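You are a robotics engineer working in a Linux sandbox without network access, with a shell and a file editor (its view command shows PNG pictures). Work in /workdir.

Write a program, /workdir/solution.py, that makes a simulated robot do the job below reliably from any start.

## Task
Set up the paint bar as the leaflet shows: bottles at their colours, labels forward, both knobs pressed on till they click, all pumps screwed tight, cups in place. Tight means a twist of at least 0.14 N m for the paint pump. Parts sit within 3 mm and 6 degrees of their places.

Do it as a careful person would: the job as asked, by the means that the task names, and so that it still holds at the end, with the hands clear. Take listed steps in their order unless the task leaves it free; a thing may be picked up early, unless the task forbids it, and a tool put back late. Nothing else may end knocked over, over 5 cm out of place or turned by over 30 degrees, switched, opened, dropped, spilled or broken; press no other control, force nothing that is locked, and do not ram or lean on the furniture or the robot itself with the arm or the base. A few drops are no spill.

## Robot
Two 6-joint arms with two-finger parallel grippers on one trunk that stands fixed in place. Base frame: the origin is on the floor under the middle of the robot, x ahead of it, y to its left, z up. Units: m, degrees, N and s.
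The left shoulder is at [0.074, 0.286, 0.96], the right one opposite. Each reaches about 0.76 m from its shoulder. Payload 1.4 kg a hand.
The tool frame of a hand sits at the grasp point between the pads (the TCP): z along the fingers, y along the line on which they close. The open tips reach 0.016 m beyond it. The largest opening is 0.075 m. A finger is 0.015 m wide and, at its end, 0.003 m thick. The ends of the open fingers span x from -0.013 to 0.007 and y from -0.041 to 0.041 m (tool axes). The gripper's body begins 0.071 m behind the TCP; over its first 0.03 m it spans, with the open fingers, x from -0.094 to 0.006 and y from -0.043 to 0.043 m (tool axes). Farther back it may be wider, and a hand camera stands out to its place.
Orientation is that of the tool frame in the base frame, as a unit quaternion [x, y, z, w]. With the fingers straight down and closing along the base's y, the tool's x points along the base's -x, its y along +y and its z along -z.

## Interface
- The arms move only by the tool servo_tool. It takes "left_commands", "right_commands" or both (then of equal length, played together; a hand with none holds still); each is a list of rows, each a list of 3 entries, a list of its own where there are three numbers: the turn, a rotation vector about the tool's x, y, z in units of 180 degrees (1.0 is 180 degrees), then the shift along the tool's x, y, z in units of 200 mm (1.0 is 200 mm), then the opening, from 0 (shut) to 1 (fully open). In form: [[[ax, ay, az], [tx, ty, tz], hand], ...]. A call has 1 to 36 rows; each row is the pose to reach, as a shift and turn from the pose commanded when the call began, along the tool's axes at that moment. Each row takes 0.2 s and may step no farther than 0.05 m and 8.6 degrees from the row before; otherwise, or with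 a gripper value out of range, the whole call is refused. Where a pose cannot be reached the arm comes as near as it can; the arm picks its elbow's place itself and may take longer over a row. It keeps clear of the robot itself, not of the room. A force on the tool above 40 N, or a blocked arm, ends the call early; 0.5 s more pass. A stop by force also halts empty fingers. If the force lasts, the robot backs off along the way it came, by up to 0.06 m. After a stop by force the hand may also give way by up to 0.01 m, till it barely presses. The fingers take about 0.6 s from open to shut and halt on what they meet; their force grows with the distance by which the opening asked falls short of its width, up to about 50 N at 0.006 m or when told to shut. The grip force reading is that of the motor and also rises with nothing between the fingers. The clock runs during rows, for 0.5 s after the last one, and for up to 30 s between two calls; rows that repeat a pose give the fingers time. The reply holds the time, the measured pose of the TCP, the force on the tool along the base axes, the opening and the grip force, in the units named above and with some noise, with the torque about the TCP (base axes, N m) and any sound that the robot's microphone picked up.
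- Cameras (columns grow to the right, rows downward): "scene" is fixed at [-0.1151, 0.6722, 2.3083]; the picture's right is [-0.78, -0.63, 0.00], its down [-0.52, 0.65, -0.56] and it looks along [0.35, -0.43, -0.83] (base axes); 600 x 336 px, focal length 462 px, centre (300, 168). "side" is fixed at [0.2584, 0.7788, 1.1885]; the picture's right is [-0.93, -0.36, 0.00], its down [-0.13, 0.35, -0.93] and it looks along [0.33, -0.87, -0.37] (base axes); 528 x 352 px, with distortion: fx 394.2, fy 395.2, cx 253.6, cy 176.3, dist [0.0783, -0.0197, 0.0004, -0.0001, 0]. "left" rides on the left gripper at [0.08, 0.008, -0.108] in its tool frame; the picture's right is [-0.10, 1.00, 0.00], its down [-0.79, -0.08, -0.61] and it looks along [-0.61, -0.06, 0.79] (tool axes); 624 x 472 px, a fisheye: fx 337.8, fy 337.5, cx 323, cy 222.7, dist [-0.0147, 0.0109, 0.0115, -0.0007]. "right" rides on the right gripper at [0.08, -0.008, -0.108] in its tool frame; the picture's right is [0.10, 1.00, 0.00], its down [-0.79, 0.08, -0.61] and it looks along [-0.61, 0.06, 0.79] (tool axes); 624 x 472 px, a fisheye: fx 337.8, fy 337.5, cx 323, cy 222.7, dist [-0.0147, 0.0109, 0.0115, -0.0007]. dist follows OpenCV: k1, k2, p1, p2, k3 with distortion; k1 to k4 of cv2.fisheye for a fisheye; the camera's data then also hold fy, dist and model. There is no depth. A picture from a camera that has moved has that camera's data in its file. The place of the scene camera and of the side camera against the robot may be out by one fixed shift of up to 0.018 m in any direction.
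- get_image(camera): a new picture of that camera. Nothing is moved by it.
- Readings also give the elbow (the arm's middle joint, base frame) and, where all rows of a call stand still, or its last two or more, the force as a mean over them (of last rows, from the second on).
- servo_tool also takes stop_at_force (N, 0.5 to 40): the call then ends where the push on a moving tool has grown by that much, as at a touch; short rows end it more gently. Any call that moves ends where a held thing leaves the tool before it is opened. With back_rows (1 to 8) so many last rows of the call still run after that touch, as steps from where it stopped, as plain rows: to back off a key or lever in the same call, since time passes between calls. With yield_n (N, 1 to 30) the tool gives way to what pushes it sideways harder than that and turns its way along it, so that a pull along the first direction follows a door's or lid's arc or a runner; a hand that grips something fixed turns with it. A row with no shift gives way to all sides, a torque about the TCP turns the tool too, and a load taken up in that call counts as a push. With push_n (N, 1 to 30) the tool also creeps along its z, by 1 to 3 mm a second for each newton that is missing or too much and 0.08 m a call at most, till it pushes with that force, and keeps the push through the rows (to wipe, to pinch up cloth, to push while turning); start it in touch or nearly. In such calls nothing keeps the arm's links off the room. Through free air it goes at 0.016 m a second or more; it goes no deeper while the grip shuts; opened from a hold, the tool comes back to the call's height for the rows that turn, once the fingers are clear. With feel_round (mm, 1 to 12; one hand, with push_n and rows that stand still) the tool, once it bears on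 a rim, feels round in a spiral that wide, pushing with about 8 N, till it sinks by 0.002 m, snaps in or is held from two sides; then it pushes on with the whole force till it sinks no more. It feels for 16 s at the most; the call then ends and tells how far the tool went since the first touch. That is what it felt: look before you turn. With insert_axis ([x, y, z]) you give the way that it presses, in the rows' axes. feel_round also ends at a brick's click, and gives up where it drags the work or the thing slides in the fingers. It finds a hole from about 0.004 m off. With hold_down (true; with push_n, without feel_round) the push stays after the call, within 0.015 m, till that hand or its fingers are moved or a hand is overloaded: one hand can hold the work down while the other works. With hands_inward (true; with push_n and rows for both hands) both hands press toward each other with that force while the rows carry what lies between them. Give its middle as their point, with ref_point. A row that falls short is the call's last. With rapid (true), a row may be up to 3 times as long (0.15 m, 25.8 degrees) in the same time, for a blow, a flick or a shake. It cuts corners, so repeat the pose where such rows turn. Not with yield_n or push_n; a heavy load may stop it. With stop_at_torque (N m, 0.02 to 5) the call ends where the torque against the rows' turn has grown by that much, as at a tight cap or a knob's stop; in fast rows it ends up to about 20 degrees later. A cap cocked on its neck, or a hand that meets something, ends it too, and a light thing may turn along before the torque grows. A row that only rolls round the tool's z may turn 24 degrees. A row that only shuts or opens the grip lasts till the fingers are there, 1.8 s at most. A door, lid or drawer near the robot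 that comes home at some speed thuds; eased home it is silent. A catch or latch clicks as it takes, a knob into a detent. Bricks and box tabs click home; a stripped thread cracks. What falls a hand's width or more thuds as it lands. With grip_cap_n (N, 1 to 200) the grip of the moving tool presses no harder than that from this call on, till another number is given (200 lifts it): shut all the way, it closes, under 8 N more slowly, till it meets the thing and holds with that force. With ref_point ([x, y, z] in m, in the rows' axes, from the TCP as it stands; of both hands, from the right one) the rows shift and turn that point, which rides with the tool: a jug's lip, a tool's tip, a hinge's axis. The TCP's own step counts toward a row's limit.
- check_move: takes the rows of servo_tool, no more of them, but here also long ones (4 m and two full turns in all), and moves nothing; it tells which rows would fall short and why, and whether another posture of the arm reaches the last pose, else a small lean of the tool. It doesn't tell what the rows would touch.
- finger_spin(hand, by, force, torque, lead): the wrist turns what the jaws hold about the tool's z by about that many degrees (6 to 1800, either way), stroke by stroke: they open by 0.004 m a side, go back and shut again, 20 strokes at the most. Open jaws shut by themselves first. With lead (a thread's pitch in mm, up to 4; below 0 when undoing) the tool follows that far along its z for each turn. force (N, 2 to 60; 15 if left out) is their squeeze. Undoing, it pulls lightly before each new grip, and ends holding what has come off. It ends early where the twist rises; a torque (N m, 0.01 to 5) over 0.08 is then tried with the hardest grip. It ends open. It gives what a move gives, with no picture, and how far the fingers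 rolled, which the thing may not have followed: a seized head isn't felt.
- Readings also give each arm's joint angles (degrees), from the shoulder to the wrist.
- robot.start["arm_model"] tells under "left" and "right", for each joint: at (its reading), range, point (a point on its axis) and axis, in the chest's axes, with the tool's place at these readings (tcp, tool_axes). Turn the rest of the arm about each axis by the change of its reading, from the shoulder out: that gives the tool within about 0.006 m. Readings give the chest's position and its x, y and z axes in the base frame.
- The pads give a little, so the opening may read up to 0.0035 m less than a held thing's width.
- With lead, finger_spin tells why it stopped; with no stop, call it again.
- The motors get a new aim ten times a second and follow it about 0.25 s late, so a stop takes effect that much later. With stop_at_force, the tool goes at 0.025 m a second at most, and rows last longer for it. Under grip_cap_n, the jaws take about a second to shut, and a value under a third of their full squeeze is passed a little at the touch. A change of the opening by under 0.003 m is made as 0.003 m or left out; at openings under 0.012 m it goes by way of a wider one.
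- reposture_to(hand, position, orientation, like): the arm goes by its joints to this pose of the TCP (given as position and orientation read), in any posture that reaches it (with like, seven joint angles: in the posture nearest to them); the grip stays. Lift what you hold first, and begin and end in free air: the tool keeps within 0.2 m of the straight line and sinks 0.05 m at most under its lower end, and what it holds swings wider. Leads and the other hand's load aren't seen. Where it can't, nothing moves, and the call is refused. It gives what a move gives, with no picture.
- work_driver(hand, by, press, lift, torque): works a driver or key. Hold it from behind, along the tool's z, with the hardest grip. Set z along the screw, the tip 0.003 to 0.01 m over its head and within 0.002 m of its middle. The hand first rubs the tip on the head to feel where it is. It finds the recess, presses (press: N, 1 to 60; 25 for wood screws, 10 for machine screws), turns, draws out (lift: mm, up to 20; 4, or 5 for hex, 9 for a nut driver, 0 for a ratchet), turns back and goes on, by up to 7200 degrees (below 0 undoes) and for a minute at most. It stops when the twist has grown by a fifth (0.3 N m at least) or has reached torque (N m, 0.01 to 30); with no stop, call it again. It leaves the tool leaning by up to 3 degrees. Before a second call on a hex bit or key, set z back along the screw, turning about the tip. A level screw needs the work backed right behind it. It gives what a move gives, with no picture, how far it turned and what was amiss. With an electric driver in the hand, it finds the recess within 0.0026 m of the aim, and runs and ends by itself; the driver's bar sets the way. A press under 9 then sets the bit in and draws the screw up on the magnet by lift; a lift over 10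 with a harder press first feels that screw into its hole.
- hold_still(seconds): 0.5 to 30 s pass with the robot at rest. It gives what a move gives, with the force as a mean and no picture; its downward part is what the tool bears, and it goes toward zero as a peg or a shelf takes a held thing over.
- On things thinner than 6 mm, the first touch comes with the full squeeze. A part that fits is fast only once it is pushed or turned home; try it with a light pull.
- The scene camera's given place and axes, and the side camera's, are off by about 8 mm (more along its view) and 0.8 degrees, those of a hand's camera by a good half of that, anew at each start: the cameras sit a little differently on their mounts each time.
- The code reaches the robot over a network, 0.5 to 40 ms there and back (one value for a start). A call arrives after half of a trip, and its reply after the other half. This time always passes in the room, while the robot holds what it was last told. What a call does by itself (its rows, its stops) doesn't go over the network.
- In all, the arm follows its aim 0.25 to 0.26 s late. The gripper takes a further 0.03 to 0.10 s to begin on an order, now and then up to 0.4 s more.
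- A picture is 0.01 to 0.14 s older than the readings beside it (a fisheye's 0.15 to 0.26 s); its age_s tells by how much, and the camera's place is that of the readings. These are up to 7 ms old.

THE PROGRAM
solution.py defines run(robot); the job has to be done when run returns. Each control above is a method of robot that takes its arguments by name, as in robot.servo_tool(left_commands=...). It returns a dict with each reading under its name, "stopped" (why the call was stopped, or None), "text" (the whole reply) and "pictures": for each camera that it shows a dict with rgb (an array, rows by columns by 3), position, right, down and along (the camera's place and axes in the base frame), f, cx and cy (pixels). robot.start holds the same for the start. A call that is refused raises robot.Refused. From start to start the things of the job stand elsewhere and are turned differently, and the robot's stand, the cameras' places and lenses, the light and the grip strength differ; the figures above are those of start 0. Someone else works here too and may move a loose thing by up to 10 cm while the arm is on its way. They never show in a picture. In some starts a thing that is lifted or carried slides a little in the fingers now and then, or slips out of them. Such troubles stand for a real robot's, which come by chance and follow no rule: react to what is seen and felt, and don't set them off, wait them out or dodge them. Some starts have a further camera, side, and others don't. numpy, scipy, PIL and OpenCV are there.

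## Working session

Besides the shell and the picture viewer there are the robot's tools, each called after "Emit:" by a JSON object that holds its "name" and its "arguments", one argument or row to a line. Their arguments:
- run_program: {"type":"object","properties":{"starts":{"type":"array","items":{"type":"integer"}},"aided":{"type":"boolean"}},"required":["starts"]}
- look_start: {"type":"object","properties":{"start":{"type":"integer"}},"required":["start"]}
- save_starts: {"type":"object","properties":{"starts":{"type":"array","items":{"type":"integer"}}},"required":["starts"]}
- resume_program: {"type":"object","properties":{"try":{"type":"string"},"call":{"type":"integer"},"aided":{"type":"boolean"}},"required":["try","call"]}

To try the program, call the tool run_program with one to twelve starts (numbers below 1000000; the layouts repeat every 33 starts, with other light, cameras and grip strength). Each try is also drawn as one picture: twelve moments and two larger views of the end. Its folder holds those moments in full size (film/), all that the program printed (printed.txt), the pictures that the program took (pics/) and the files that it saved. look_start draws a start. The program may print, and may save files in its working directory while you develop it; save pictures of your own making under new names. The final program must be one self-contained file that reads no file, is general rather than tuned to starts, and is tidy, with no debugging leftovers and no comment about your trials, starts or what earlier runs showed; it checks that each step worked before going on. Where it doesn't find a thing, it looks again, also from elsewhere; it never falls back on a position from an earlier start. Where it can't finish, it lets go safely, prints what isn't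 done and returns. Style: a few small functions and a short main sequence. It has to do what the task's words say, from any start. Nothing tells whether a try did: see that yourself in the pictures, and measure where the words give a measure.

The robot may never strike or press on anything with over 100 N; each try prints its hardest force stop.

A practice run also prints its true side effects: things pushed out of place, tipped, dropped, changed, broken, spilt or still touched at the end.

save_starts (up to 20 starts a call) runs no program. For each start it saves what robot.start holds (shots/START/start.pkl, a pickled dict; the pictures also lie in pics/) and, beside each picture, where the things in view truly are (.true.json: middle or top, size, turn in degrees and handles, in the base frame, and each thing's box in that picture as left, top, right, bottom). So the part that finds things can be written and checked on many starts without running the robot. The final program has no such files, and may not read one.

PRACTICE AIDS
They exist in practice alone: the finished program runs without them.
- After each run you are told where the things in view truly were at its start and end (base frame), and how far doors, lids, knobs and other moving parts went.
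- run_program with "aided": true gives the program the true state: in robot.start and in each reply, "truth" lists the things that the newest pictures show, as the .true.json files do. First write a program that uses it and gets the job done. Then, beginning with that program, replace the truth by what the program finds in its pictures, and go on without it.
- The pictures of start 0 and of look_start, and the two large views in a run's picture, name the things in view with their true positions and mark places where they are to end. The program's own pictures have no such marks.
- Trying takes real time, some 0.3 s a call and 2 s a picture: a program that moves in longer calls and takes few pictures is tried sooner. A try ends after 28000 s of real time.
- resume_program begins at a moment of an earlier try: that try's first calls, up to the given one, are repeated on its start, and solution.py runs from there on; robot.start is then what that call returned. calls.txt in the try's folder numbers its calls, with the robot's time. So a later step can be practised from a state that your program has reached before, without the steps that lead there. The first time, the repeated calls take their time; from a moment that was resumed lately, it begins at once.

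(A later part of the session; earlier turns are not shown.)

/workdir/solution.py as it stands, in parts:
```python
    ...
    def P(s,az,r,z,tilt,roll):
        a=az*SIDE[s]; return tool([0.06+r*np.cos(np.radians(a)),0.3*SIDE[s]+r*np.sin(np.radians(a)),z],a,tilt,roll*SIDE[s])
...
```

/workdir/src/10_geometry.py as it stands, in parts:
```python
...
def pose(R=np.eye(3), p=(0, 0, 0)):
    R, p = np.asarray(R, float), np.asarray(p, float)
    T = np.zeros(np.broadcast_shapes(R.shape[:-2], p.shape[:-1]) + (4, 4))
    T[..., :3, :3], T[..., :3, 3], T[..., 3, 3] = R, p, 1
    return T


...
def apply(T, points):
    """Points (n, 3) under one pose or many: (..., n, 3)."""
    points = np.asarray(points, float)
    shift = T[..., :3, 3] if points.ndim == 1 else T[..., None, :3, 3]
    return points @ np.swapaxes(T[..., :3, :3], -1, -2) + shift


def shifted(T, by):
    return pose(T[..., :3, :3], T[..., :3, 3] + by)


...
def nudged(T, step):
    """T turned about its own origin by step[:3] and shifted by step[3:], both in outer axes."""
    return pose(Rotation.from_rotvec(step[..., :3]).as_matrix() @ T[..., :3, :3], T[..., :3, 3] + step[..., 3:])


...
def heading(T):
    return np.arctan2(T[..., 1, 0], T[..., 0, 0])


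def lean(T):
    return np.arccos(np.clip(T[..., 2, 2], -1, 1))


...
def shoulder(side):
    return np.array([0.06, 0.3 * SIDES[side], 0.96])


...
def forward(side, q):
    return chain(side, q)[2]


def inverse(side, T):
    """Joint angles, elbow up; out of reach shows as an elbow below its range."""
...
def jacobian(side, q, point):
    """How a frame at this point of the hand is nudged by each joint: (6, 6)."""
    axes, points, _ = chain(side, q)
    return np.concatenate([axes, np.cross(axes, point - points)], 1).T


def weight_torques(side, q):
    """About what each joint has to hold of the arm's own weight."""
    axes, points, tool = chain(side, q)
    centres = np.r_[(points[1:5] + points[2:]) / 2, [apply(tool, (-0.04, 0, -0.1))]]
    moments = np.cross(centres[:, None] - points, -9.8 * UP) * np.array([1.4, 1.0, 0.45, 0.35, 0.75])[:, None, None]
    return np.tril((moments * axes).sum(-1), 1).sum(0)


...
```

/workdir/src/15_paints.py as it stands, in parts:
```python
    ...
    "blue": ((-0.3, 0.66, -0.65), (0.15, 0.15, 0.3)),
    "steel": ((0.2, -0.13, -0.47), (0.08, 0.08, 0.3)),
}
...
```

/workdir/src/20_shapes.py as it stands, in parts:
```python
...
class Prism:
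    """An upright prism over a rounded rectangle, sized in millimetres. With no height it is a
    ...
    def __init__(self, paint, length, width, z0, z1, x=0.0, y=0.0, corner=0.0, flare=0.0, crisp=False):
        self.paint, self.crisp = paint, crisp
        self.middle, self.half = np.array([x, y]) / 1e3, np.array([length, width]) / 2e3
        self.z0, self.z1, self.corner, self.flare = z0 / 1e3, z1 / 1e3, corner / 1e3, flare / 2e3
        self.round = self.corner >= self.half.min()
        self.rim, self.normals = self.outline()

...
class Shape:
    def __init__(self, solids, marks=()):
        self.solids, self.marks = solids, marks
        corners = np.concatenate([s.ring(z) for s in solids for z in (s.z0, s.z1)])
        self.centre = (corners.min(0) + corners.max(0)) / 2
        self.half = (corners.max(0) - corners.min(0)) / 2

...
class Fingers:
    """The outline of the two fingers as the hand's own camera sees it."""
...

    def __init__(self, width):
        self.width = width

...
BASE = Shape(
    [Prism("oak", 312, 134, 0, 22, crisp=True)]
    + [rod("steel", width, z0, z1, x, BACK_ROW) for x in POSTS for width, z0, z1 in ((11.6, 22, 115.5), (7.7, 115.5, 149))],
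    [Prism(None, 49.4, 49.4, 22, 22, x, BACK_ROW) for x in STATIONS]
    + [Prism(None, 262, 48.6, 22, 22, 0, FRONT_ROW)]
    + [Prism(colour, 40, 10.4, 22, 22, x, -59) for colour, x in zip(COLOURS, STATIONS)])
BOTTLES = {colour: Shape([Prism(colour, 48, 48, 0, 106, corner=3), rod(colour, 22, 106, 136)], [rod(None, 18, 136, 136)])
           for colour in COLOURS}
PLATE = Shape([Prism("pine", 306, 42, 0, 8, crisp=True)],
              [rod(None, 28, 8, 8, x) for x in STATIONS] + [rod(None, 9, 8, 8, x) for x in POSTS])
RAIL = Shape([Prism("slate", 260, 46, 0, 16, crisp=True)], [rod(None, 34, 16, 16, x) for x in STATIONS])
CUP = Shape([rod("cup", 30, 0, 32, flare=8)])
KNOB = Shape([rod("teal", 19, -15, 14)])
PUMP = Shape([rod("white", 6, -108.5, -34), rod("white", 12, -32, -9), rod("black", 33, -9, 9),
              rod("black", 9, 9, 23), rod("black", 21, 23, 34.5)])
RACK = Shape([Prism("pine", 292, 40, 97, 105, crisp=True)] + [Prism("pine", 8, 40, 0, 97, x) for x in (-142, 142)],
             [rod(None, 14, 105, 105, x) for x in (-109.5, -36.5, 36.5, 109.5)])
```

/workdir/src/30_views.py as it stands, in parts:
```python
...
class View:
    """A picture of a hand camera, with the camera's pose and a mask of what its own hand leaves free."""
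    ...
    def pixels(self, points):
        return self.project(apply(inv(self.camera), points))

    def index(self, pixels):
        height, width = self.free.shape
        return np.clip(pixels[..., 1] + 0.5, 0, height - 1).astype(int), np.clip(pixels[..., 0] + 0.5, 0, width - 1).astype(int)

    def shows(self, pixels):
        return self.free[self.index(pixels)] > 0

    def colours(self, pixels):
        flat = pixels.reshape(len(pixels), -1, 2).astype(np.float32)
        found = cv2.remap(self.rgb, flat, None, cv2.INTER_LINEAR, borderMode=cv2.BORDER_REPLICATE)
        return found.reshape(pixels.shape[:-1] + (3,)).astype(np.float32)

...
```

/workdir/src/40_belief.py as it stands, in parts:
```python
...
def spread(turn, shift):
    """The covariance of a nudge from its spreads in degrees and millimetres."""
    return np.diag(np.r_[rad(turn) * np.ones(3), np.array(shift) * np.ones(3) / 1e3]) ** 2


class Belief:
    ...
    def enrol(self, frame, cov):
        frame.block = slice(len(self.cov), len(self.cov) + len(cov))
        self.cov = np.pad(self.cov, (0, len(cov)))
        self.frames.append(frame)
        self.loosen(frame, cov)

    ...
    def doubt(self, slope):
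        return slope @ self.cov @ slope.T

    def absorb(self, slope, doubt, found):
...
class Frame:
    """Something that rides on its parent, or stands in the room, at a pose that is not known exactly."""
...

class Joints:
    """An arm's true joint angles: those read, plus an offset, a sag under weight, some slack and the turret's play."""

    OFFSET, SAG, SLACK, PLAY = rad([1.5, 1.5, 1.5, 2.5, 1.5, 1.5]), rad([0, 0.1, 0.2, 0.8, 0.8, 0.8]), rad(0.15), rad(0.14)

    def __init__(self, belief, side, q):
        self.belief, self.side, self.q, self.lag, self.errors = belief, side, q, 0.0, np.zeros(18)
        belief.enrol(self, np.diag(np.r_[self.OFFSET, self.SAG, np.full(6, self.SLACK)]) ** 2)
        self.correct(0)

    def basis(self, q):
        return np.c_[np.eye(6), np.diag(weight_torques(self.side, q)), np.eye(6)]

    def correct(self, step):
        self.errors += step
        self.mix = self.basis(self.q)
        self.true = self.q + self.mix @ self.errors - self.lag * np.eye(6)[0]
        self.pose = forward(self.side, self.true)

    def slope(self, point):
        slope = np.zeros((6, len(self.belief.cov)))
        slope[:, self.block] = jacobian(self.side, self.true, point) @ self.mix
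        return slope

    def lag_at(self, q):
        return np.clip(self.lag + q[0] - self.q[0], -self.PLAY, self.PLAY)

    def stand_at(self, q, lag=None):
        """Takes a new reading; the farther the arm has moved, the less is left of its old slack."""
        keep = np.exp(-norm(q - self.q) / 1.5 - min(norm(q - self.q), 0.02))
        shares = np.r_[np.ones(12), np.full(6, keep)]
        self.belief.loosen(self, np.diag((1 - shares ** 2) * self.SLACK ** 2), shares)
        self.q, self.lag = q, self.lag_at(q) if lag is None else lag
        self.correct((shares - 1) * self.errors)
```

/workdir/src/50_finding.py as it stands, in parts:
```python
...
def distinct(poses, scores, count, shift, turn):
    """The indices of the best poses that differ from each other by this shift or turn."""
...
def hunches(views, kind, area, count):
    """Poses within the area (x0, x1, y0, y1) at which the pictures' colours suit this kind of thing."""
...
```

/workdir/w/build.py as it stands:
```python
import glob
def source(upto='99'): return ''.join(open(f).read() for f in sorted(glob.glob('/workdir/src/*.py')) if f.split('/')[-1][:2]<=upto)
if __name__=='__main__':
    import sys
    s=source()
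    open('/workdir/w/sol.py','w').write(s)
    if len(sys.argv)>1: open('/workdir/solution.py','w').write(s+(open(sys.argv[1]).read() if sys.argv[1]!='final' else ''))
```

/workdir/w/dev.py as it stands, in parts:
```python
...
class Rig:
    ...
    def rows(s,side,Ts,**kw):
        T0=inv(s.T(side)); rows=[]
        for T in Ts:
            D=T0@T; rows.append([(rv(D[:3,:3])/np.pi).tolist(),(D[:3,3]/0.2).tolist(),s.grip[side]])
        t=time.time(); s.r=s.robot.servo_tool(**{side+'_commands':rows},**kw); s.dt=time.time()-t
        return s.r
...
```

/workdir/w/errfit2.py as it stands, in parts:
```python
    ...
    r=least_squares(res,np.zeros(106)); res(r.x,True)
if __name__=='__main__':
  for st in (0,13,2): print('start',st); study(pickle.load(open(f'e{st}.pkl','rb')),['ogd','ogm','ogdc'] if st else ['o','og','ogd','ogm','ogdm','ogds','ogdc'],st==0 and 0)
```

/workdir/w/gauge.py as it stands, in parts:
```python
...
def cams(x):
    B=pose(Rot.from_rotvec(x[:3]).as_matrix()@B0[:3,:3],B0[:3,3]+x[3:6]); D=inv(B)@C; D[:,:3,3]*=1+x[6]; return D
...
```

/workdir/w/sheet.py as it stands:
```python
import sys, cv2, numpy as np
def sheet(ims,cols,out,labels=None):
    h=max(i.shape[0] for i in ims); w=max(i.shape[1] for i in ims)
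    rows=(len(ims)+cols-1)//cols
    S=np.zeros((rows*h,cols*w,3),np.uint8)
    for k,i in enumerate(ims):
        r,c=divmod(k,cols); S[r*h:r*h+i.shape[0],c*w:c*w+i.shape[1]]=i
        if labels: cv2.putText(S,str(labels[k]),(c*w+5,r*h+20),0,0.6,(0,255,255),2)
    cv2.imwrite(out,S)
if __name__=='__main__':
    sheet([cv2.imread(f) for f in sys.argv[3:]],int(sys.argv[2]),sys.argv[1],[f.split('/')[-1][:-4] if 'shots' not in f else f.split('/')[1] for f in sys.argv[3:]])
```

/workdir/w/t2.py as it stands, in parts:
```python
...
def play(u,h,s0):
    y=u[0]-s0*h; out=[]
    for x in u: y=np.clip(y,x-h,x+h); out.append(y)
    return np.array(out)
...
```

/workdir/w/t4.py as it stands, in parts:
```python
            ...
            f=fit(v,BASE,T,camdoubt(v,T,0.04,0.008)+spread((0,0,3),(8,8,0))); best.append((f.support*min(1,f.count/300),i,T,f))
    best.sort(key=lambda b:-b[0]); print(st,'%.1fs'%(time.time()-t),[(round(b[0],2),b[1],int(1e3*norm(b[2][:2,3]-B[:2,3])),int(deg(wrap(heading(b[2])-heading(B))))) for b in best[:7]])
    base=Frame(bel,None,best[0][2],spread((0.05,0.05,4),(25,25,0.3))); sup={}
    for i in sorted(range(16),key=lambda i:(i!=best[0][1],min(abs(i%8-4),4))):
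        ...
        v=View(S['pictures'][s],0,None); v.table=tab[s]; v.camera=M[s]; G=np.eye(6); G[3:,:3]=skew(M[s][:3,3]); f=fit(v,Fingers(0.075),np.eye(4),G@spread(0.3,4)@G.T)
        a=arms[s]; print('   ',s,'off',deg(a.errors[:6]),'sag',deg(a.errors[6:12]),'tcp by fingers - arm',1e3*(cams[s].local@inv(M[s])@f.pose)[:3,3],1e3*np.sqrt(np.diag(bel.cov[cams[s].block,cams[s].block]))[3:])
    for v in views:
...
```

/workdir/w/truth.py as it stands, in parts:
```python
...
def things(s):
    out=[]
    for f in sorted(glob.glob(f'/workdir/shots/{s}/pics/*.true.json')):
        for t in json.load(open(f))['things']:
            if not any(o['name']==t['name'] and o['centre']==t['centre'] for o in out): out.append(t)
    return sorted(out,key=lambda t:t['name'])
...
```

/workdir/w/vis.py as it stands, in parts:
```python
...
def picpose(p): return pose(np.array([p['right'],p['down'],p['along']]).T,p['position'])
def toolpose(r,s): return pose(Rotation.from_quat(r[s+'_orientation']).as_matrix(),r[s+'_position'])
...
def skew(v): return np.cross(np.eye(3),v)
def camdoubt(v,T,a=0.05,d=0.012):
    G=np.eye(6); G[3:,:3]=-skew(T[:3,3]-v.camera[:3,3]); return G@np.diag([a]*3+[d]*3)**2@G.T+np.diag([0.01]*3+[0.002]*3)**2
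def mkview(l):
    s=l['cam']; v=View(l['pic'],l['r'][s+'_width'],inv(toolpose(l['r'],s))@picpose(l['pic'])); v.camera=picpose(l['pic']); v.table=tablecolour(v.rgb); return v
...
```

```bash
cd /workdir; python - <<'E'
s=open('src/20_shapes.py').read()
a=s.index('    LINES = '); b=s.index('    def __init__(self, width)')
s=s[:a]+'''    LINES = (((5.2, 3.5, 14), (5.2, 6.35, -2), (0, 1, 0), 8), ((5.2, 6.7, -8), (5.3, 19.05, -38), (0, 1, 0), 8),
             ((-4.8, 0, 13), (-11.8, 0, 6), (0, -1, 0), 8), ((-19.7, 0.3, -2), (-40.5, 1.7, -25), (0, -1, 0), 8),
             ((5.2, 0.7, 15.7), (5.2, 2, 15.7), (0.5, 0, 1), 2))

'''+s[b:]
open('src/20_shapes.py','w').write(s)
E
cd w; cat >> vis.py <<'E'
def load(st,run='007'):
    import truth
    S=pickle.load(open(f'/workdir/shots/{st}/start.pkl','rb')); L=pickle.load(open(f'/workdir/runs/{run}_start{st}/log.pkl','rb')); C=pickle.load(open('/workdir/w/cams7.pkl','rb'))[st]
    views=[]
    for l,(c,tab,ok) in zip(L,C):
        v=mkview(l); v.read=v.camera; v.camera=c; v.table=tab; v.ok=ok; v.side=l['cam']; views.append(v)
    return S,views,[x for x in map(truepose,truth.things(st)) if x]
E
cat > t5.py <<'E'
from vis import *
from scipy.optimize import least_squares
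def ex(x): return pose(Rotation.from_rotvec(x[...,:3]).as_matrix(),x[...,3:])
data={}
for st in (0,1,3,8,13,19,22,27):
    S,views,items=load(st); B=[T for s,T in items if s is BASE][0]; D={}
    for s in SIDES:
        M=inv(toolpose(S,s))@picpose(S['pictures'][s]); rows=[]; qp=inverse(s,toolpose(S,s))
        v=View(S['pictures'][s],0,None); v.table=[x for x in views if x.side==s][0].table; v.camera=M; G=np.eye(6); G[3:,:3]=skew(M[:3,3]); M2=inv(fit(v,Fingers(0.075),np.eye(4),G@spread(0.3,4)@G.T).pose)@M
        for v in views:
            if v.side!=s: continue
            q=inverse(s,v.read@inv(M)); lag=np.clip(q[0]-qp[0],-rad(.14),rad(.14)); qp=q
            f=fit(v,BASE,B,camdoubt(v,B,0.02,0.005),[x for x in items if x[0] is not BASE])
            if f.support>0.5 and f.count>120: rows.append((q-lag*np.eye(6)[0],inv(v.camera)@f.pose,np.linalg.cholesky(f.information).T,weight_torques(s,q)))
        D[s]=[np.array(x) for x in zip(*rows)]+[M2]
    data[st]=(B,D)
for use in ('o','og','ogb','ogc','ogk'):
  tot=[];pars=[]
  for st,(B,D) in data.items():
    def res(x,raw=False):
        out=[]
        for n,s in enumerate(D):
            q,Bc,W,tau,M=D[s]; p=x[3+40*n:43+40*n]
            T=forward(s,q+p[:6]+('g' in use)*p[6:12]*tau*0.3+('c' in use)*(p[21:27]*np.sin(q)+p[27:33]*np.cos(q))+('k' in use)*p[21:27]*q)
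            if 'b' in use: Sh=at(*shoulder(s)); T=Sh@ex(p[15:21]*[1,1,1,.3,.3,.3])@inv(Sh)@T
            e=gap(nudged(B,np.r_[0,0,x[:3],0]),T@ex(np.r_[p[12:15]*0.2,p[33:36]*0.02])@M@Bc)
            out.append(e if raw else np.einsum('nij,nj->ni',W,e).ravel()*0.3)
        return np.concatenate(out) if raw else np.concatenate(out+[x[3:]/0.03])
    r=least_squares(res,np.zeros(83)); e=res(r.x,True); tot.append(e); pars.append(r.x)
    if use in('og','ogb'): print(use,st,'base',deg(r.x[0]).round(2),r.x[1:3]*1e3,'off',deg(r.x[3:9]),deg(r.x[43:49]),'rms',1e3*e[:,3:].std(0))
  e=np.concatenate(tot); print('==',use,deg(e[:,:3].std(0)),1e3*e[:,3:].std(0)); P=np.array(pars)[:,3:].reshape(-1,40)
  print('   g',deg(P[:,6:12].mean(0))*.3,deg(P[:,6:12].std(0))*.3,'b',deg(P[:,15:18].std(0)),300*P[:,18:21].std(0),'c',deg(P[:,21:33].std(0)))
E
python t5.py
```

```text
== o [0.23 0.29 0.31] [0.93 1.16 0.96]
   g [-0. -0. -0.  0.  0. -0.] [0. 0. 0. 0. 0. 0.] b [0. 0. 0.] [0. 0. 0.] c [0. 0. 0. 0. 0. 0. 0. 0. 0. 0. 0. 0.]
og 0 base -0.64 [-10.68  -5.58] off [-0.52 -0.09 -0.13  1.36  0.6   1.27] [-0.77  0.1   0.31  2.77 -0.32  0.56] rms [0.7  1.18 0.86]
og 1 base -0.04 [-6.45 -1.46] off [-0.94 -0.22  0.18  0.63 -1.49  2.55] [-0.55  0.05  0.25  1.08 -1.1  -3.11] rms [0.71 1.08 1.09]
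og 3 base 0.29 [2.44 2.59] off [-0.16 -0.18  0.06  0.82 -2.15 -2.03] [ 0.19 -0.2   0.   -0.64  0.4   1.06] rms [0.8  0.73 1.02]
og 8 base -0.73 [-8.33 -7.43] off [-1.41 -0.3   0.03  0.22 -0.97  2.36] [-0.7  -0.62  0.36  1.9   1.4  -0.01] rms [0.66 0.99 0.97]
og 13 base 0.43 [-3.99  3.5 ] off [ 1.09 -0.35 -0.22  0.78  1.53  1.1 ] [-0.07 -0.21  0.5  -0.09 -0.85 -0.24] rms [0.51 0.96 0.6 ]
og 19 base 0.03 [-1.   -4.59] off [ 0.34 -0.49  0.28 -0.42  2.24 -2.36] [-0.92 -0.71  0.35  0.03 -0.31  2.78] rms [0.79 1.56 1.08]
og 22 base -2.4 [ -4.27 -18.98] off [-2.53 -0.2  -0.16 -1.39 -1.83 -0.46] [-1.39 -0.27  0.05  1.6   1.58 -7.1 ] rms [0.62 0.96 0.67]
og 27 base -1.98 [ -3.28 -18.27] off [-1.68  0.48 -0.33 -0.2   1.11  0.75] [-1.81 -0.39  0.57  2.99  1.18  1.44] rms [1.09 1.04 1.05]
== og [0.26 0.3  0.31] [0.87 1.19 1.05]
   g [-0.    0.05 -0.    0.1   0.06  0.02] [0.   0.04 0.11 0.16 0.02 0.01] b [0. 0. 0.] [0. 0. 0.] c [0. 0. 0. 0. 0. 0. 0. 0. 0. 0. 0. 0.]
ogb 0 base -0.56 [-6.67 -5.09] off [-0.27  0.54  0.21  0.15  0.43  1.17] [-0.28  0.48  0.76  1.46 -0.19  0.66] rms [0.68 0.86 0.55]
ogb 1 base 0.17 [-2.12 -0.39] off [-0.23  0.47  0.24  0.12 -1.56  2.56] [-0.31  0.52  0.33  0.67 -1.05 -3.11] rms [0.63 0.96 0.78]
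ogb 3 base 0.2 [4.56 1.66] off [-0.14  0.55  0.14  0.08 -2.28 -2.01] [ 0.11  0.32 -0.12 -0.52  0.53  1.14] rms [0.89 0.84 0.88]
ogb 8 base -0.52 [-5.86 -5.29] off [-0.56  0.26  0.03 -0.1  -1.07  2.37] [-0.21 -0.32  0.49  1.34  1.47  0.03] rms [0.62 1.12 0.82]
ogb 13 base 0.46 [-1.55  4.82] off [ 0.5   0.11 -0.04  0.17  1.49  1.04] [-0.04  0.66  0.1  -0.25 -1.12 -0.56] rms [0.58 1.17 0.56]
ogb 19 base 0.09 [ 0.36 -5.8 ] off [-0.03  0.64 -0.07 -0.32  2.23 -2.22] [-0.31 -0.46  0.18  0.44 -0.29  2.85] rms [0.62 0.68 0.74]
ogb 22 base -1.53 [  1.77 -12.8 ] off [-0.67  0.07 -0.37 -1.01 -1.89 -0.43] [-0.5   0.37  0.34  0.58  1.66 -7.11] rms [0.66 0.97 0.67]
ogb 27 base -1.25 [ -1.3  -11.86] off [-0.55  0.57 -0.25 -0.48  1.04  0.7 ] [-0.46  0.21  0.97  1.61  1.27  1.45] rms [0.96 0.71 0.9 ]
== ogb [0.13 0.16 0.13] [0.73 0.96 0.77]
   g [-0.    0.05  0.02  0.08  0.05  0.01] [0.   0.04 0.15 0.15 0.02 0.01] b [0.15 0.29 0.28] [1.91 2.4  1.93] c [0. 0. 0. 0. 0. 0. 0. 0. 0. 0. 0. 0.]
== ogc [0.31 0.3  0.29] [0.93 1.12 1.05]
   g [ 0.    0.01  0.11  0.03  0.03 -0.  ] [0.   0.04 0.1  0.04 0.02 0.  ] b [0. 0. 0.] [0. 0. 0.] c [0.28 0.16 0.16 0.59 0.2  0.14 0.45 0.33 0.29 0.35 0.66 0.39]
== ogk [0.31 0.31 0.28] [0.92 1.08 1.06]
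   g [ 0.   -0.    0.17  0.08  0.03 -0.  ] [0.   0.04 0.14 0.11 0.02 0.  ] b [0. 0. 0.] [0. 0. 0.] c [0.32 0.17 0.21 0.41 0.18 0.12 0.   0.   0.   0.   0.   0.  ]
```

```bash
cd /workdir/w; python - <<'E'
s=open('t5.py').read()
a=s.index("for use in ('o'")
s=s[:a]+'''
pickle.dump(data,open('d5.pkl','wb'))
'''
open('t5.py','w').write(s)
E
python t5.py; cat > t6.py <<'E'
from vis import *
from scipy.optimize import least_squares
def ex(x): return pose(Rotation.from_rotvec(x[...,:3]).as_matrix(),x[...,3:])
data=pickle.load(open('d5.pkl','rb'))
for use in sys.argv[1:]:
  tot=[];pars=[];chi=[]
  for st,(B,D) in data.items():
    def res(x,raw=False):
        out=[]
        for n,s in enumerate(D):
            q,Bc,W,tau,M=D[s]; p=x[3+45*n:48+45*n]
            T=forward(s,q+p[:6]+('g' in use)*p[6:12]*tau*0.3+('c' in use)*(p[21:27]*np.sin(q)+p[27:33]*np.cos(q))+('k' in use)*p[21:27]*q)
            if 'b' in use or 'r' in use or 't' in use: Sh=at(*shoulder(s)); T=Sh@ex(p[15:21]*np.r_[[1.0*('t' not in use)]*3,[.3*('r' not in use)]*3])@inv(Sh)@T
            if 'h' in use: T=T@ex(p[36:42]*[1,1,1,.3,.3,.3])
            e=gap(nudged(B,np.r_[0,0,x[:3],0]),T@ex(np.r_[p[12:15]*0.2,p[33:36]*0.02])@M@Bc)
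            out.append(e if raw else np.einsum('nij,nj->ni',W,e).ravel()*0.3)
        return np.concatenate(out) if raw else np.concatenate(out+[x[3:]/0.03,x[:3]/[0.003,0.0003,0.0003]])
    r=least_squares(res,np.zeros(93)); e=res(r.x,True); tot.append(e); pars.append(r.x); chi.append(r.cost)
    if 'v' in use: print(use,st,'off',deg(r.x[3:9]),deg(r.x[48:54]),'rms',1e3*e[:,3:].std(0),*(['b',deg(r.x[18:21]),300*r.x[21:24],deg(r.x[63:66]),300*r.x[66:69]] if 'b' in use else []),*(['h',deg(r.x[39:42]),300*r.x[42:45],deg(r.x[84:87]),300*r.x[87:90]] if 'h' in use else []))
  e=np.concatenate(tot); print('==',use,'cost',np.array(chi).round(),deg(e[:,:3].std(0)),1e3*e[:,3:].std(0)); P=np.array(pars)[:,3:].reshape(-1,45)
  print('   off',deg(P[:,:6].mean(0)),deg(P[:,:6].std(0)),'g',deg(P[:,6:12].mean(0))*.3,deg(P[:,6:12].std(0))*.3)
E
python t6.py ogv ogbv ogr ogt oghv ogk
```

```text
ogv 0 off [ 0.38  0.57 -0.38  2.3   0.61  1.28] [-0.5   1.76 -0.3   5.25 -0.26  0.63] rms [2.22 2.98 2.55]
ogv 1 off [-0.52  0.64 -0.26  1.62 -1.5   2.54] [-0.61  1.2  -0.21  2.53 -1.05 -3.04] rms [1.04 2.19 1.31]
ogv 3 off [-0.46 -0.18  0.06  0.83 -2.15 -2.03] [-0.04 -0.71  0.21 -1.31  0.38  1.05] rms [1.37 0.91 1.6 ]
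ogv 8 off [-0.36 -0.12  0.    0.22 -0.95  2.43] [-0.21  1.24 -0.68  3.9   1.47 -0.08] rms [2.04 3.36 2.58]
ogv 13 off [ 0.73  0.54 -0.57  1.8   1.53  1.1 ] [-0.5  -0.22  0.51 -0.09 -0.83 -0.22] rms [1.22 1.44 1.71]
ogv 19 off [ 0.71 -0.82  0.46 -0.68  2.22 -2.4 ] [-0.5  -0.25  0.08  0.65 -0.3   2.85] rms [1.67 1.9  2.25]
ogv 22 off [-0.78 -1.49  0.44 -2.92 -1.89 -0.5 ] [ 0.41  1.56 -0.45  3.7   1.56 -7.13] rms [4.53 3.25 5.19]
ogv 27 off [ 0.25 -0.16 -0.08 -1.06  1.11  0.79] [-0.43  1.24 -0.15  5.37  1.1   1.41] rms [3.68 2.65 4.47]
== ogv cost [35. 29. 11. 31. 16. 19. 53. 35.] [0.23 0.29 0.4 ] [2.93 2.9  3.45]
   off [-0.15  0.3  -0.08  1.38  0.06 -0.08] [0.48 0.91 0.35 2.31 1.32 2.47] g [-0.    0.07 -0.19  0.03  0.07  0.02] [0.   0.03 0.26 0.22 0.02 0.01]
ogbv 0 off [0.02 0.58 0.21 0.14 0.42 1.17] [-0.03  0.62  0.77  1.44 -0.18  0.66] rms [0.68 0.87 0.58] b [ 0.01 -1.17  0.02] [0.83 0.9  0.16] [-0.06 -0.86 -0.03] [9.24 0.24 2.83]
ogbv 1 off [-0.29  0.54  0.23  0.12 -1.56  2.57] [-0.39  0.54  0.33  0.66 -1.05 -3.1 ] rms [0.64 0.97 0.77] b [ 0.02 -0.79 -0.29] [ 0.78 -1.16  0.52] [-0.15 -0.47 -0.39] [3.11 3.85 1.66]
ogbv 3 off [-0.25  0.51  0.14  0.11 -2.27 -2.02] [ 0.01  0.26 -0.12 -0.51  0.52  1.14] rms [0.91 0.81 0.91] b [-0.14 -0.72 -0.25] [-2.63  0.04  0.36] [-0.23 -0.73  0.01] [-4.81  0.33 -3.77]
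ogbv 8 off [-0.29  0.28  0.03 -0.12 -1.08  2.37] [ 0.05 -0.22  0.48  1.31  1.48  0.04] rms [0.61 1.13 0.8 ] b [ 0.05 -0.74 -0.29] [ 0.24  0.32 -0.85] [-0.12 -0.42  0.05] [9.41 2.02 2.2 ]
ogbv 13 off [ 0.27  0.15 -0.04  0.17  1.49  1.04] [-0.25  0.59  0.1  -0.22 -1.12 -0.55] rms [0.57 1.14 0.54] b [ 0.01 -0.48  0.27] [3.32 0.69 1.3 ] [-0.42 -1.06 -0.25] [-2.87 -3.56 -1.22]
ogbv 19 off [-0.    0.6  -0.06 -0.32  2.24 -2.22] [-0.33 -0.43  0.17  0.45 -0.29  2.86] rms [0.68 0.64 0.85] b [ 0.36 -0.98 -0.  ] [-1.38  8.47 -0.86] [-0.13 -0.19 -0.33] [ 0.3   2.2  -1.19]
ogbv 22 off [ 0.   -0.18 -0.35 -0.98 -1.89 -0.46] [ 0.22  0.44  0.34  0.56  1.66 -7.12] rms [0.69 0.98 0.82] b [-0.07 -0.28  0.  ] [-12.45  -3.58  -4.65] [-0.22 -1.24  0.22] [ 6.46  5.26 -1.53]
ogbv 27 off [ 0.05  0.5  -0.25 -0.47  1.03  0.69] [0.09 0.41 0.96 1.59 1.28 1.45] rms [0.88 0.76 0.83] b [ 0.13 -0.46  0.05] [-6.02  2.99 -1.54] [-0.1  -1.15  0.09] [9.83 1.3  2.81]
== ogbv cost [ 7. 14.  7.  7.  5.  7. 18.  9.] [0.14 0.17 0.14] [0.74 0.97 0.8 ]
   off [-0.07  0.32  0.18  0.24  0.04 -0.09] [0.19 0.32 0.33 0.71 1.37 2.46] g [-0.    0.05  0.02  0.08  0.05  0.01] [0.   0.04 0.14 0.16 0.02 0.01]
== ogr cost [13. 17. 10. 17.  7. 10. 31. 19.] [0.35 0.53 0.3 ] [1.45 1.74 2.06]
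   off [-0.04  0.49  0.25  0.09  0.1  -0.06] [0.24 0.98 0.34 0.87 1.41 2.43] g [-0.    0.06  0.02  0.04  0.05  0.01] [0.   0.03 0.07 0.2  0.02 0.01]
== ogt cost [11. 16. 10.  9.  8. 10. 21. 12.] [0.24 0.29 0.23] [0.77 1.11 0.99]
   off [-0.14 -0.06  0.14  0.59  0.05 -0.09] [0.43 0.23 0.32 0.77 1.34 2.47] g [ 0.    0.05 -0.    0.09  0.06  0.02] [0.   0.04 0.14 0.15 0.02 0.01]
oghv 0 off [ 0.35  0.95 -0.01  1.67  0.63  0.65] [-0.47  1.36  0.25  4.41 -0.37  0.34] rms [2.06 2.7  2.33] h [-0.18 -0.35  0.62] [ 0.45  0.92 -3.56] [0.68 0.01 0.32] [-2.89  0.54 -4.23]
oghv 1 off [-0.5   0.88 -0.09  1.38 -1.37  1.31] [-0.7   1.19  0.09  2.28 -1.19 -1.58] rms [1.11 1.87 1.5 ] h [-0.43 -0.56  1.28] [ 0.13  0.96 -1.8 ] [ 0.49 -0.52 -1.6 ] [-1.29  0.91 -2.13]
oghv 3 off [-0.51 -0.12  0.05  0.81 -2.09 -1.05] [-0.1   0.14 -0.01 -1.02  0.24  0.54] rms [1.43 0.98 1.5 ] h [-0.26 -0.46 -1.07] [0.86 0.54 0.59] [ 0.55 -0.65  0.52] [2.55 0.78 0.01]
oghv 8 off [-0.47 -0.25  0.05  0.07 -1.01  1.25] [-0.06  1.2   0.18  2.27  1.51 -0.04] rms [2.17 3.62 2.73] h [ 0.19 -0.24  1.16] [0.21 3.33 0.71] [0.02 0.27 0.02] [-1.67 -2.08 -7.6 ]
oghv 13 off [ 0.67  0.7  -0.    0.83  1.59  0.56] [-0.62  0.31  0.26  0.29 -0.89 -0.04] rms [1.57 1.66 2.12] h [-0.17 -0.26  0.53] [-0.61  1.19 -4.7 ] [-0.   -1.09 -0.08] [4.85 1.43 3.68]
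oghv 19 off [ 0.74 -0.48  0.12 -0.16  2.3  -1.22] [-0.52 -0.25  0.16  0.59 -0.37  1.47] rms [1.62 1.63 2.2 ] h [-0.14 -0.49 -1.25] [3.66 0.83 3.54] [ 0.3  -0.19  1.43] [-0.26  1.41 -0.6 ]
oghv 22 off [-0.65 -1.58 -0.03 -1.96 -1.77 -0.24] [ 0.22  1.56 -0.03  3.37  1.37 -3.7 ] rms [4.39 2.74 4.82] h [-0.06 -0.52 -0.21] [ 1.86 -1.15  5.15] [ 0.44 -0.44 -3.72] [-2.23  0.78 -3.15]
oghv 27 off [ 0.17 -0.38  0.07 -1.4   1.08  0.39] [-0.42  1.58  0.32  4.56  1.01  0.75] rms [3.7  2.46 4.44] h [ 0.02 -0.32  0.35] [-1.01  1.63 -0.72] [ 0.56 -0.24  0.73] [-0.6   0.79 -5.43]
== oghv cost [31. 23.  8. 26. 12. 15. 43. 32.] [0.28 0.36 0.39] [2.92 2.76 3.4 ]
   off [-0.18  0.43  0.09  1.12  0.04 -0.04] [0.46 0.87 0.11 1.85 1.31 1.28] g [-0.    0.06 -0.17 -0.06  0.04  0.01] [0.   0.04 0.22 0.26 0.01 0.01]
== ogk cost [16. 16.  7. 15. 11. 14. 30. 15.] [0.32 0.31 0.44] [1.48 1.33 1.5 ]
   off [-0.03  0.28 -0.07  0.51  0.05 -0.04] [0.52 1.08 0.45 1.06 1.31 2.46] g [ 0.    0.04  0.    0.08  0.03 -0.  ] [0.   0.06 0.17 0.12 0.02 0.  ]
```

```bash
cd /workdir; python - <<'E'
s=open('src/40_belief.py').read()
a=s.index('class Joints:')
s=s[:a]+'''class Joints:
    """Where an arm truly is: its stand and its joints' zeros are off, it sags, it has slack, and its turret has play."""

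    ZERO, SAG = rad([0.3, 0.4, 0.4, 1.0, 1.6, 2.8]), rad([0, 0.06, 0.15, 0.4, 0.4, 0.1])
    SLACK, PLAY = rad(0.12), rad(0.14)

    def __init__(self, belief, side, q):
        self.belief, self.side, self.q, self.lag, self.errors = belief, side, q, 0.0, np.zeros(18)
        self.stand = Frame(belief, None, at(*shoulder(side)), spread(0.5, (6, 4, 3)))
        belief.enrol(self, np.diag(np.r_[self.ZERO, self.SAG, np.full(6, self.SLACK)]) ** 2)
        self.correct(0)

    def basis(self, q):
        return np.c_[np.eye(6), np.diag(weight_torques(self.side, q)), np.eye(6)]

    def correct(self, step):
        self.errors += step
        self.mix, self.foot = self.basis(self.q), self.stand.pose @ at(*-shoulder(self.side))
        self.bias = self.mix @ self.errors - self.lag * np.eye(6)[0]
        self.pose = self.place(self.q)

    def place(self, q):
        """The tool's true pose at these readings."""
        return self.foot @ forward(self.side, q + self.bias)

    def solve(self, T):
        """The readings at which the tool truly has this pose."""
        return inverse(self.side, inv(self.foot) @ T) - self.bias

    def slope(self, point):
        slope = self.stand.slope(point)
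        slope[:, self.block] = jacobian(self.side, self.q + self.bias, apply(inv(self.foot), point)) @ self.mix
        return slope

'''+s[s.index('    def lag_at'):]
open('src/40_belief.py','w').write(s)
s=open('w/t4.py').read()
s=s.replace("""    base=Frame(""","""    for s in SIDES:
        v=View(S['pictures'][s],0,None); v.table=tab[s]; v.camera=cams[s].pose; p=arms[s].pose[:3,3]; G=arms[s].slope(p)-cams[s].slope(p); D=bel.doubt(G)+spread(0.05,0.2); bel.absorb(G,D,fit(v,Fingers(0.075),arms[s].pose,D))
    base=Frame(""").replace("print(st,'%.1fs'","0 and print(st,'%.1fs'").replace("        a=arms[s]; print(","        a=arms[s]; 0 and print(")
open('w/t4.py','w').write(s)
E
cd w; python t4.py; cat > t7.py <<'E'
from vis import *
def ortho(views,z,area=(0.2,0.9,-0.68,0.68),px=0.0016):
    x,y=np.meshgrid(np.arange(area[1],area[0],-px),np.arange(area[3],area[2],-px),indexing='ij'); P=np.stack([x,y,0*x+z],-1); out=[]
    for v in views:
        uv=v.pixels(P); c=v.colours(uv)/v.table*140; c[~v.shows(uv)]=np.nan; out.append(c)
    import warnings; warnings.simplefilter('ignore')
    im=np.nan_to_num(np.nanmedian(out,0)).clip(0,255).astype(np.uint8)[...,::-1].copy()
    for k in range(-10,10):
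        r=int((area[1]-k/10)/px); c=int((area[3]-k/10)/px); cv2.putText(im,'%d'%k,(0,r),0,0.4,(0,255,0)); cv2.putText(im,'%d'%k,(c,10),0,0.4,(0,255,0))
        for j in range(-10,10): cv2.circle(im,(int((area[3]-j/10)/px),r),1,(0,255,0))
    return im
if __name__=='__main__':
    sts=list(map(int,sys.argv[1:]))
    sheet([ortho(load(st)[1],0.746) for st in sts],2,'a.png',sts)
E
python t7.py 0 1 3 13 19 27
```

```text
    0.54/191 0.61/323 0.57/232 0.60/273 0.58/411 0.61/419 0.58/411 0.48/345 0.62/265 0.62/346 0.61/284 0.64/222 0.63/370 0.62/406 0.63/420 0.61/354
    base err [ 0.    0.01 -0.23] [-6.12 -1.73 -0.  ]
    0.61/153 0.67/288 0.66/286 0.66/241 0.60/355 0.57/198 0.61/230 0.57/157 0.63/209 0.65/333 0.66/317 0.63/342 0.62/298 0.55/212 0.57/281 0.54/166
    base err [0.   0.01 0.43] [-2.36  1.77  0.01]
    0.00/0 0.60/183 0.58/227 0.62/245 0.61/353 0.60/247 0.58/255 0.48/187 0.59/356 0.59/416 0.60/308 0.62/242 0.63/272 0.61/271 0.59/385 0.55/254
    base err [0.   0.02 0.09] [2.92 1.14 0.02]
    0.60/64 0.61/312 0.61/304 0.64/321 0.60/393 0.60/217 0.62/254 0.52/208 0.58/241 0.59/414 0.59/387 0.62/355 0.64/273 0.61/219 0.56/313 0.57/226
    base err [ 0.    0.01 -0.02] [-5.63 -1.02  0.01]
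    0.57/401 0.61/407 0.58/372 0.61/247 0.61/208 0.60/264 0.58/332 0.62/380 0.00/0 0.61/68 0.52/252 0.55/277 0.56/362 0.55/214 0.51/166 0.45/102
    base err [-0.    0.02 -0.  ] [-1.41  1.08  0.02]
    0.53/43 0.56/303 0.59/300 0.62/260 0.59/402 0.57/211 0.55/239 0.53/166 0.67/222 0.63/406 0.59/387 0.60/298 0.60/255 0.65/226 0.64/337 0.61/239
    base err [-0.    0.01  0.26] [ 1.1  -3.89  0.01]
    0.64/68 0.65/260 0.57/203 0.64/292 0.60/412 0.59/296 0.58/353 0.53/188 0.62/292 0.60/332 0.63/312 0.61/329 0.61/313 0.62/403 0.63/408 0.60/338
    base err [ 0.    0.02 -0.69] [ 1.73 -6.05  0.04]
    0.59/304 0.59/416 0.56/319 0.60/279 0.61/325 0.57/354 0.59/421 0.55/404 0.56/65 0.60/226 0.56/196 0.61/233 0.59/412 0.56/381 0.59/260 0.50/162
    base err [ 0.    0.01 -0.55] [-2.48 -6.02  0.01]
```

View /workdir/w/a.png

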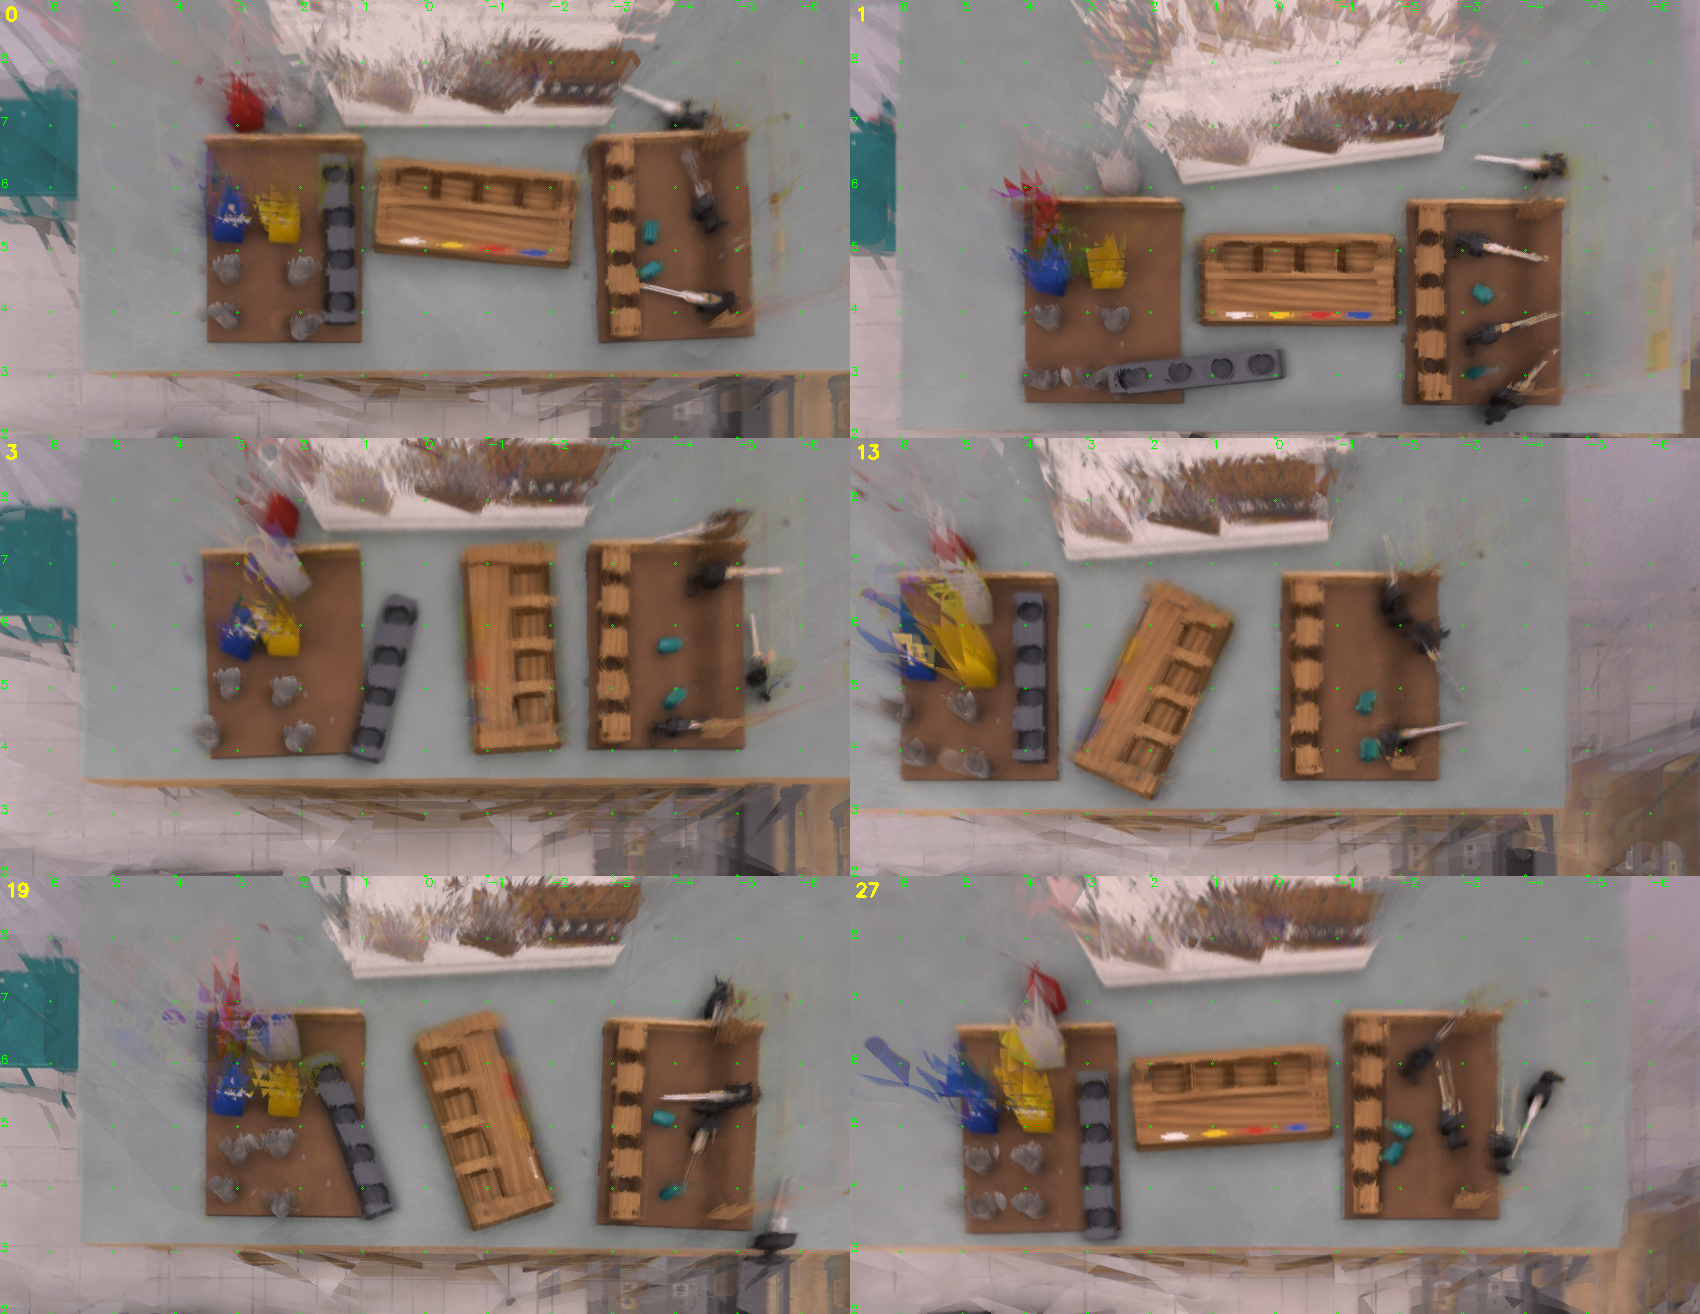

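```bash
cd /workdir; cat >> src/20_shapes.py <<'E'
E
python - <<'E'
s=open('src/20_shapes.py').read().rstrip('\n')+'''
TRAY = Shape([Prism("tray", 330, 250, 0, 6, crisp=True), Prism("pine", 6, 250, 6, 16, 162)])
LEAFLET = Shape([Prism("paper", 300, 424, -2, 0, 150, crisp=True)])


'''
open('src/20_shapes.py','w').write(s)
s=open('src/15_paints.py').read().replace('''    "steel":''','''    "paper": ((0.12, -0.04, 0.35), (0.04, 0.04, 0.15)),
    "steel":''')
open('src/15_paints.py','w').write(s)
E
cat > src/25_kinds.py <<'E'
# A kind of thing: how many there are, the poses in which it rests (but for x, y and yaw), a point that shows
# a telling paint, its symmetry about the upright, how many turns and places to try, the edge support that
# proves it, and how far it may lean.
Kind = namedtuple("Kind", "shape number rests key symmetry turns seeds proof lean")
TABLE, TRAY_TOP = 0.74, 0.746
STANDING, LYING = at(z=0.743), pose(rot(1, np.pi / 2))
KINDS = {
    "base": Kind(BASE, 1, [at(z=TABLE)], ((33, -59, 22), "red"), 1, 72, 250, 0.4, 0.05),
    **{colour: Kind(shape, 1, [STANDING], ((0, 0, 80), colour), 4, 6, 1500 if colour == "white" else 200, 0.3, 0.5)
       for colour, shape in BOTTLES.items()},
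    "rail": Kind(RAIL, 1, [STANDING], ((0, 0, 16), "slate"), 2, 36, 900, 0.35, 1),
    "rack": Kind(RACK, 1, [at(z=TRAY_TOP)], ((0, 0, 105), "pine"), 2, 36, 1200, 0.35, 0.3),
    "plate": Kind(PLATE, 1, [at(z=0.751)], ((0, 0, 8), "pine"), 2, 36, 1500, 0.35, 1),
    "tray": Kind(TRAY, 2, [at(z=TABLE)], ((150, 0, 6), "tray"), 1, 1, 6000, 0.3, 0.05),
    "leaflet": Kind(LEAFLET, 1, [pose(rot(1, rad(-65)), (0, 0, TABLE))], ((10, 0, 0), "paper"), 1, 1, 2000, 0.2, 4),
    "pump": Kind(PUMP, 4, [shifted(LYING, (0, 0, 0.76)), at(z=0.86)], ((0, 0, 0), "black"), 1, 36, 500, 0.35, 4),
    "knob": Kind(KNOB, 2, [shifted(LYING, (0, 0, 0.753)), at(z=0.758)], ((0, 0, 0), "teal"), 2, 9, 150, 0.35, 2),
    "cup": Kind(CUP, 4, [STANDING], ((0, 0, 20), "cup"), 1, 1, 3000, 0.35, 2),
}


E
cat > w/t8.py <<'E'
from vis import *
import time
obs={k:[] for k in ('bottle','rail','plate','cup','rack','tray','leaflet')}
for st in (0,1,3,8,13,19,22,27):
    S,views,items=load(st)
    found={}
    for k,n in (('rack',1),('tray',2),('leaflet',1)):
        t=time.time(); H=hunches(views,KINDS[k],(0.2,0.9,-0.7,0.7),30 if n>1 else 3); H=H[distinct(H,-np.arange(len(H)),n,0.2,3)]; found[k]=list(H); print(st,k,'%.1fs'%(time.time()-t),[(h[:2,3].round(3).tolist(),int(deg(heading(h)))) for h in H])
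    allitems=items+[(KINDS[k].shape,T) for k in found for T in found[k]]
    for shape,T in allitems:
        k='bottle' if shape in BOTTLES.values() else [n for n in KINDS if KINDS[n].shape is shape][0]
        if k=='base' or shape is BOTTLES['white']: continue
        for v in views:
            if not v.ok: continue
            oth=[x for x in items if x[1] is not T]
            f=fit(v,shape,T,spread(*{'leaflet':(4,15),'tray':((.3,.3,3),(8,8,1)),'rack':((.3,.3,3),(5,5,2))}.get(k,(0.7,2))),oth)
            if f.count>30: obs[k].append((st,views.index(v),[n for n in KINDS if KINDS[n].shape is shape][0],f.pose,f.support,f.count,norm(T[:3,3]-v.camera[:3,3])))
for k in obs: print(k,len(obs[k]),np.percentile([o[4] for o in obs[k]],[10,50,90]))
pickle.dump(obs,open('obs7.pkl','wb'))
E
cd w; time python t8.py
```

```text
0 rack 2.5s [([0.522, -0.466], 2)]
0 tray 1.5s [([0.516, -0.393], 4)]
0 leaflet 0.3s [([0.7, -0.059], -3)]
1 rack 2.5s [([0.415, -0.403], 179)]
1 tray 1.5s [([0.41, -0.365], 0), ([0.415, 0.24], 0)]
1 leaflet 0.3s [([0.614, 0.007], -2)]
3 rack 2.5s [([0.564, -0.454], 0)]
3 tray 1.4s [([0.513, -0.419], 178), ([0.565, -0.39], 0)]
3 leaflet 0.3s [([0.755, -0.019], -3)]
8 rack 2.6s [([0.506, -0.461], 0)]
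8 tray 1.5s [([0.5, -0.36], 0)]
8 leaflet 0.3s [([0.726, -0.035], 0)]
13 rack 2.7s [([0.514, -0.205], 0)]
13 tray 1.6s [([0.51, -0.135], 0)]
13 leaflet 0.3s [([0.716, 0.17], 0)]
19 rack 2.5s [([0.501, -0.476], 177)]
19 tray 1.5s [([0.5, -0.38], 0), ([0.493, -0.442], 179)]
19 leaflet 0.3s [([0.739, -0.043], -2)]
22 rack 2.4s [([0.52, -0.467], -2)]
22 tray 1.4s [([0.522, -0.391], 3), ([0.446, 0.226], -81)]
22 leaflet 0.3s [([0.731, -0.075], 0)]
27 rack 2.5s [([0.517, -0.304], 179)]
27 tray 1.7s [([0.51, -0.23], 0), ([0.508, -0.27], -173)]
27 leaflet 0.4s [([0.731, 0.13], 0)]
bottle 183 [0.5 0.6 0.7]
rail 101 [0.54 0.62 0.68]
plate 107 [0.46 0.58 0.64]
cup 227 [0.41 0.74 0.85]
rack 95 [0.47 0.56 0.62]
tray 139 [0.22 0.47 0.65]
leaflet 65 [0.26 0.42 0.61]
real	0m47.989s
user	0m42.985s
sys	0m4.082s
```

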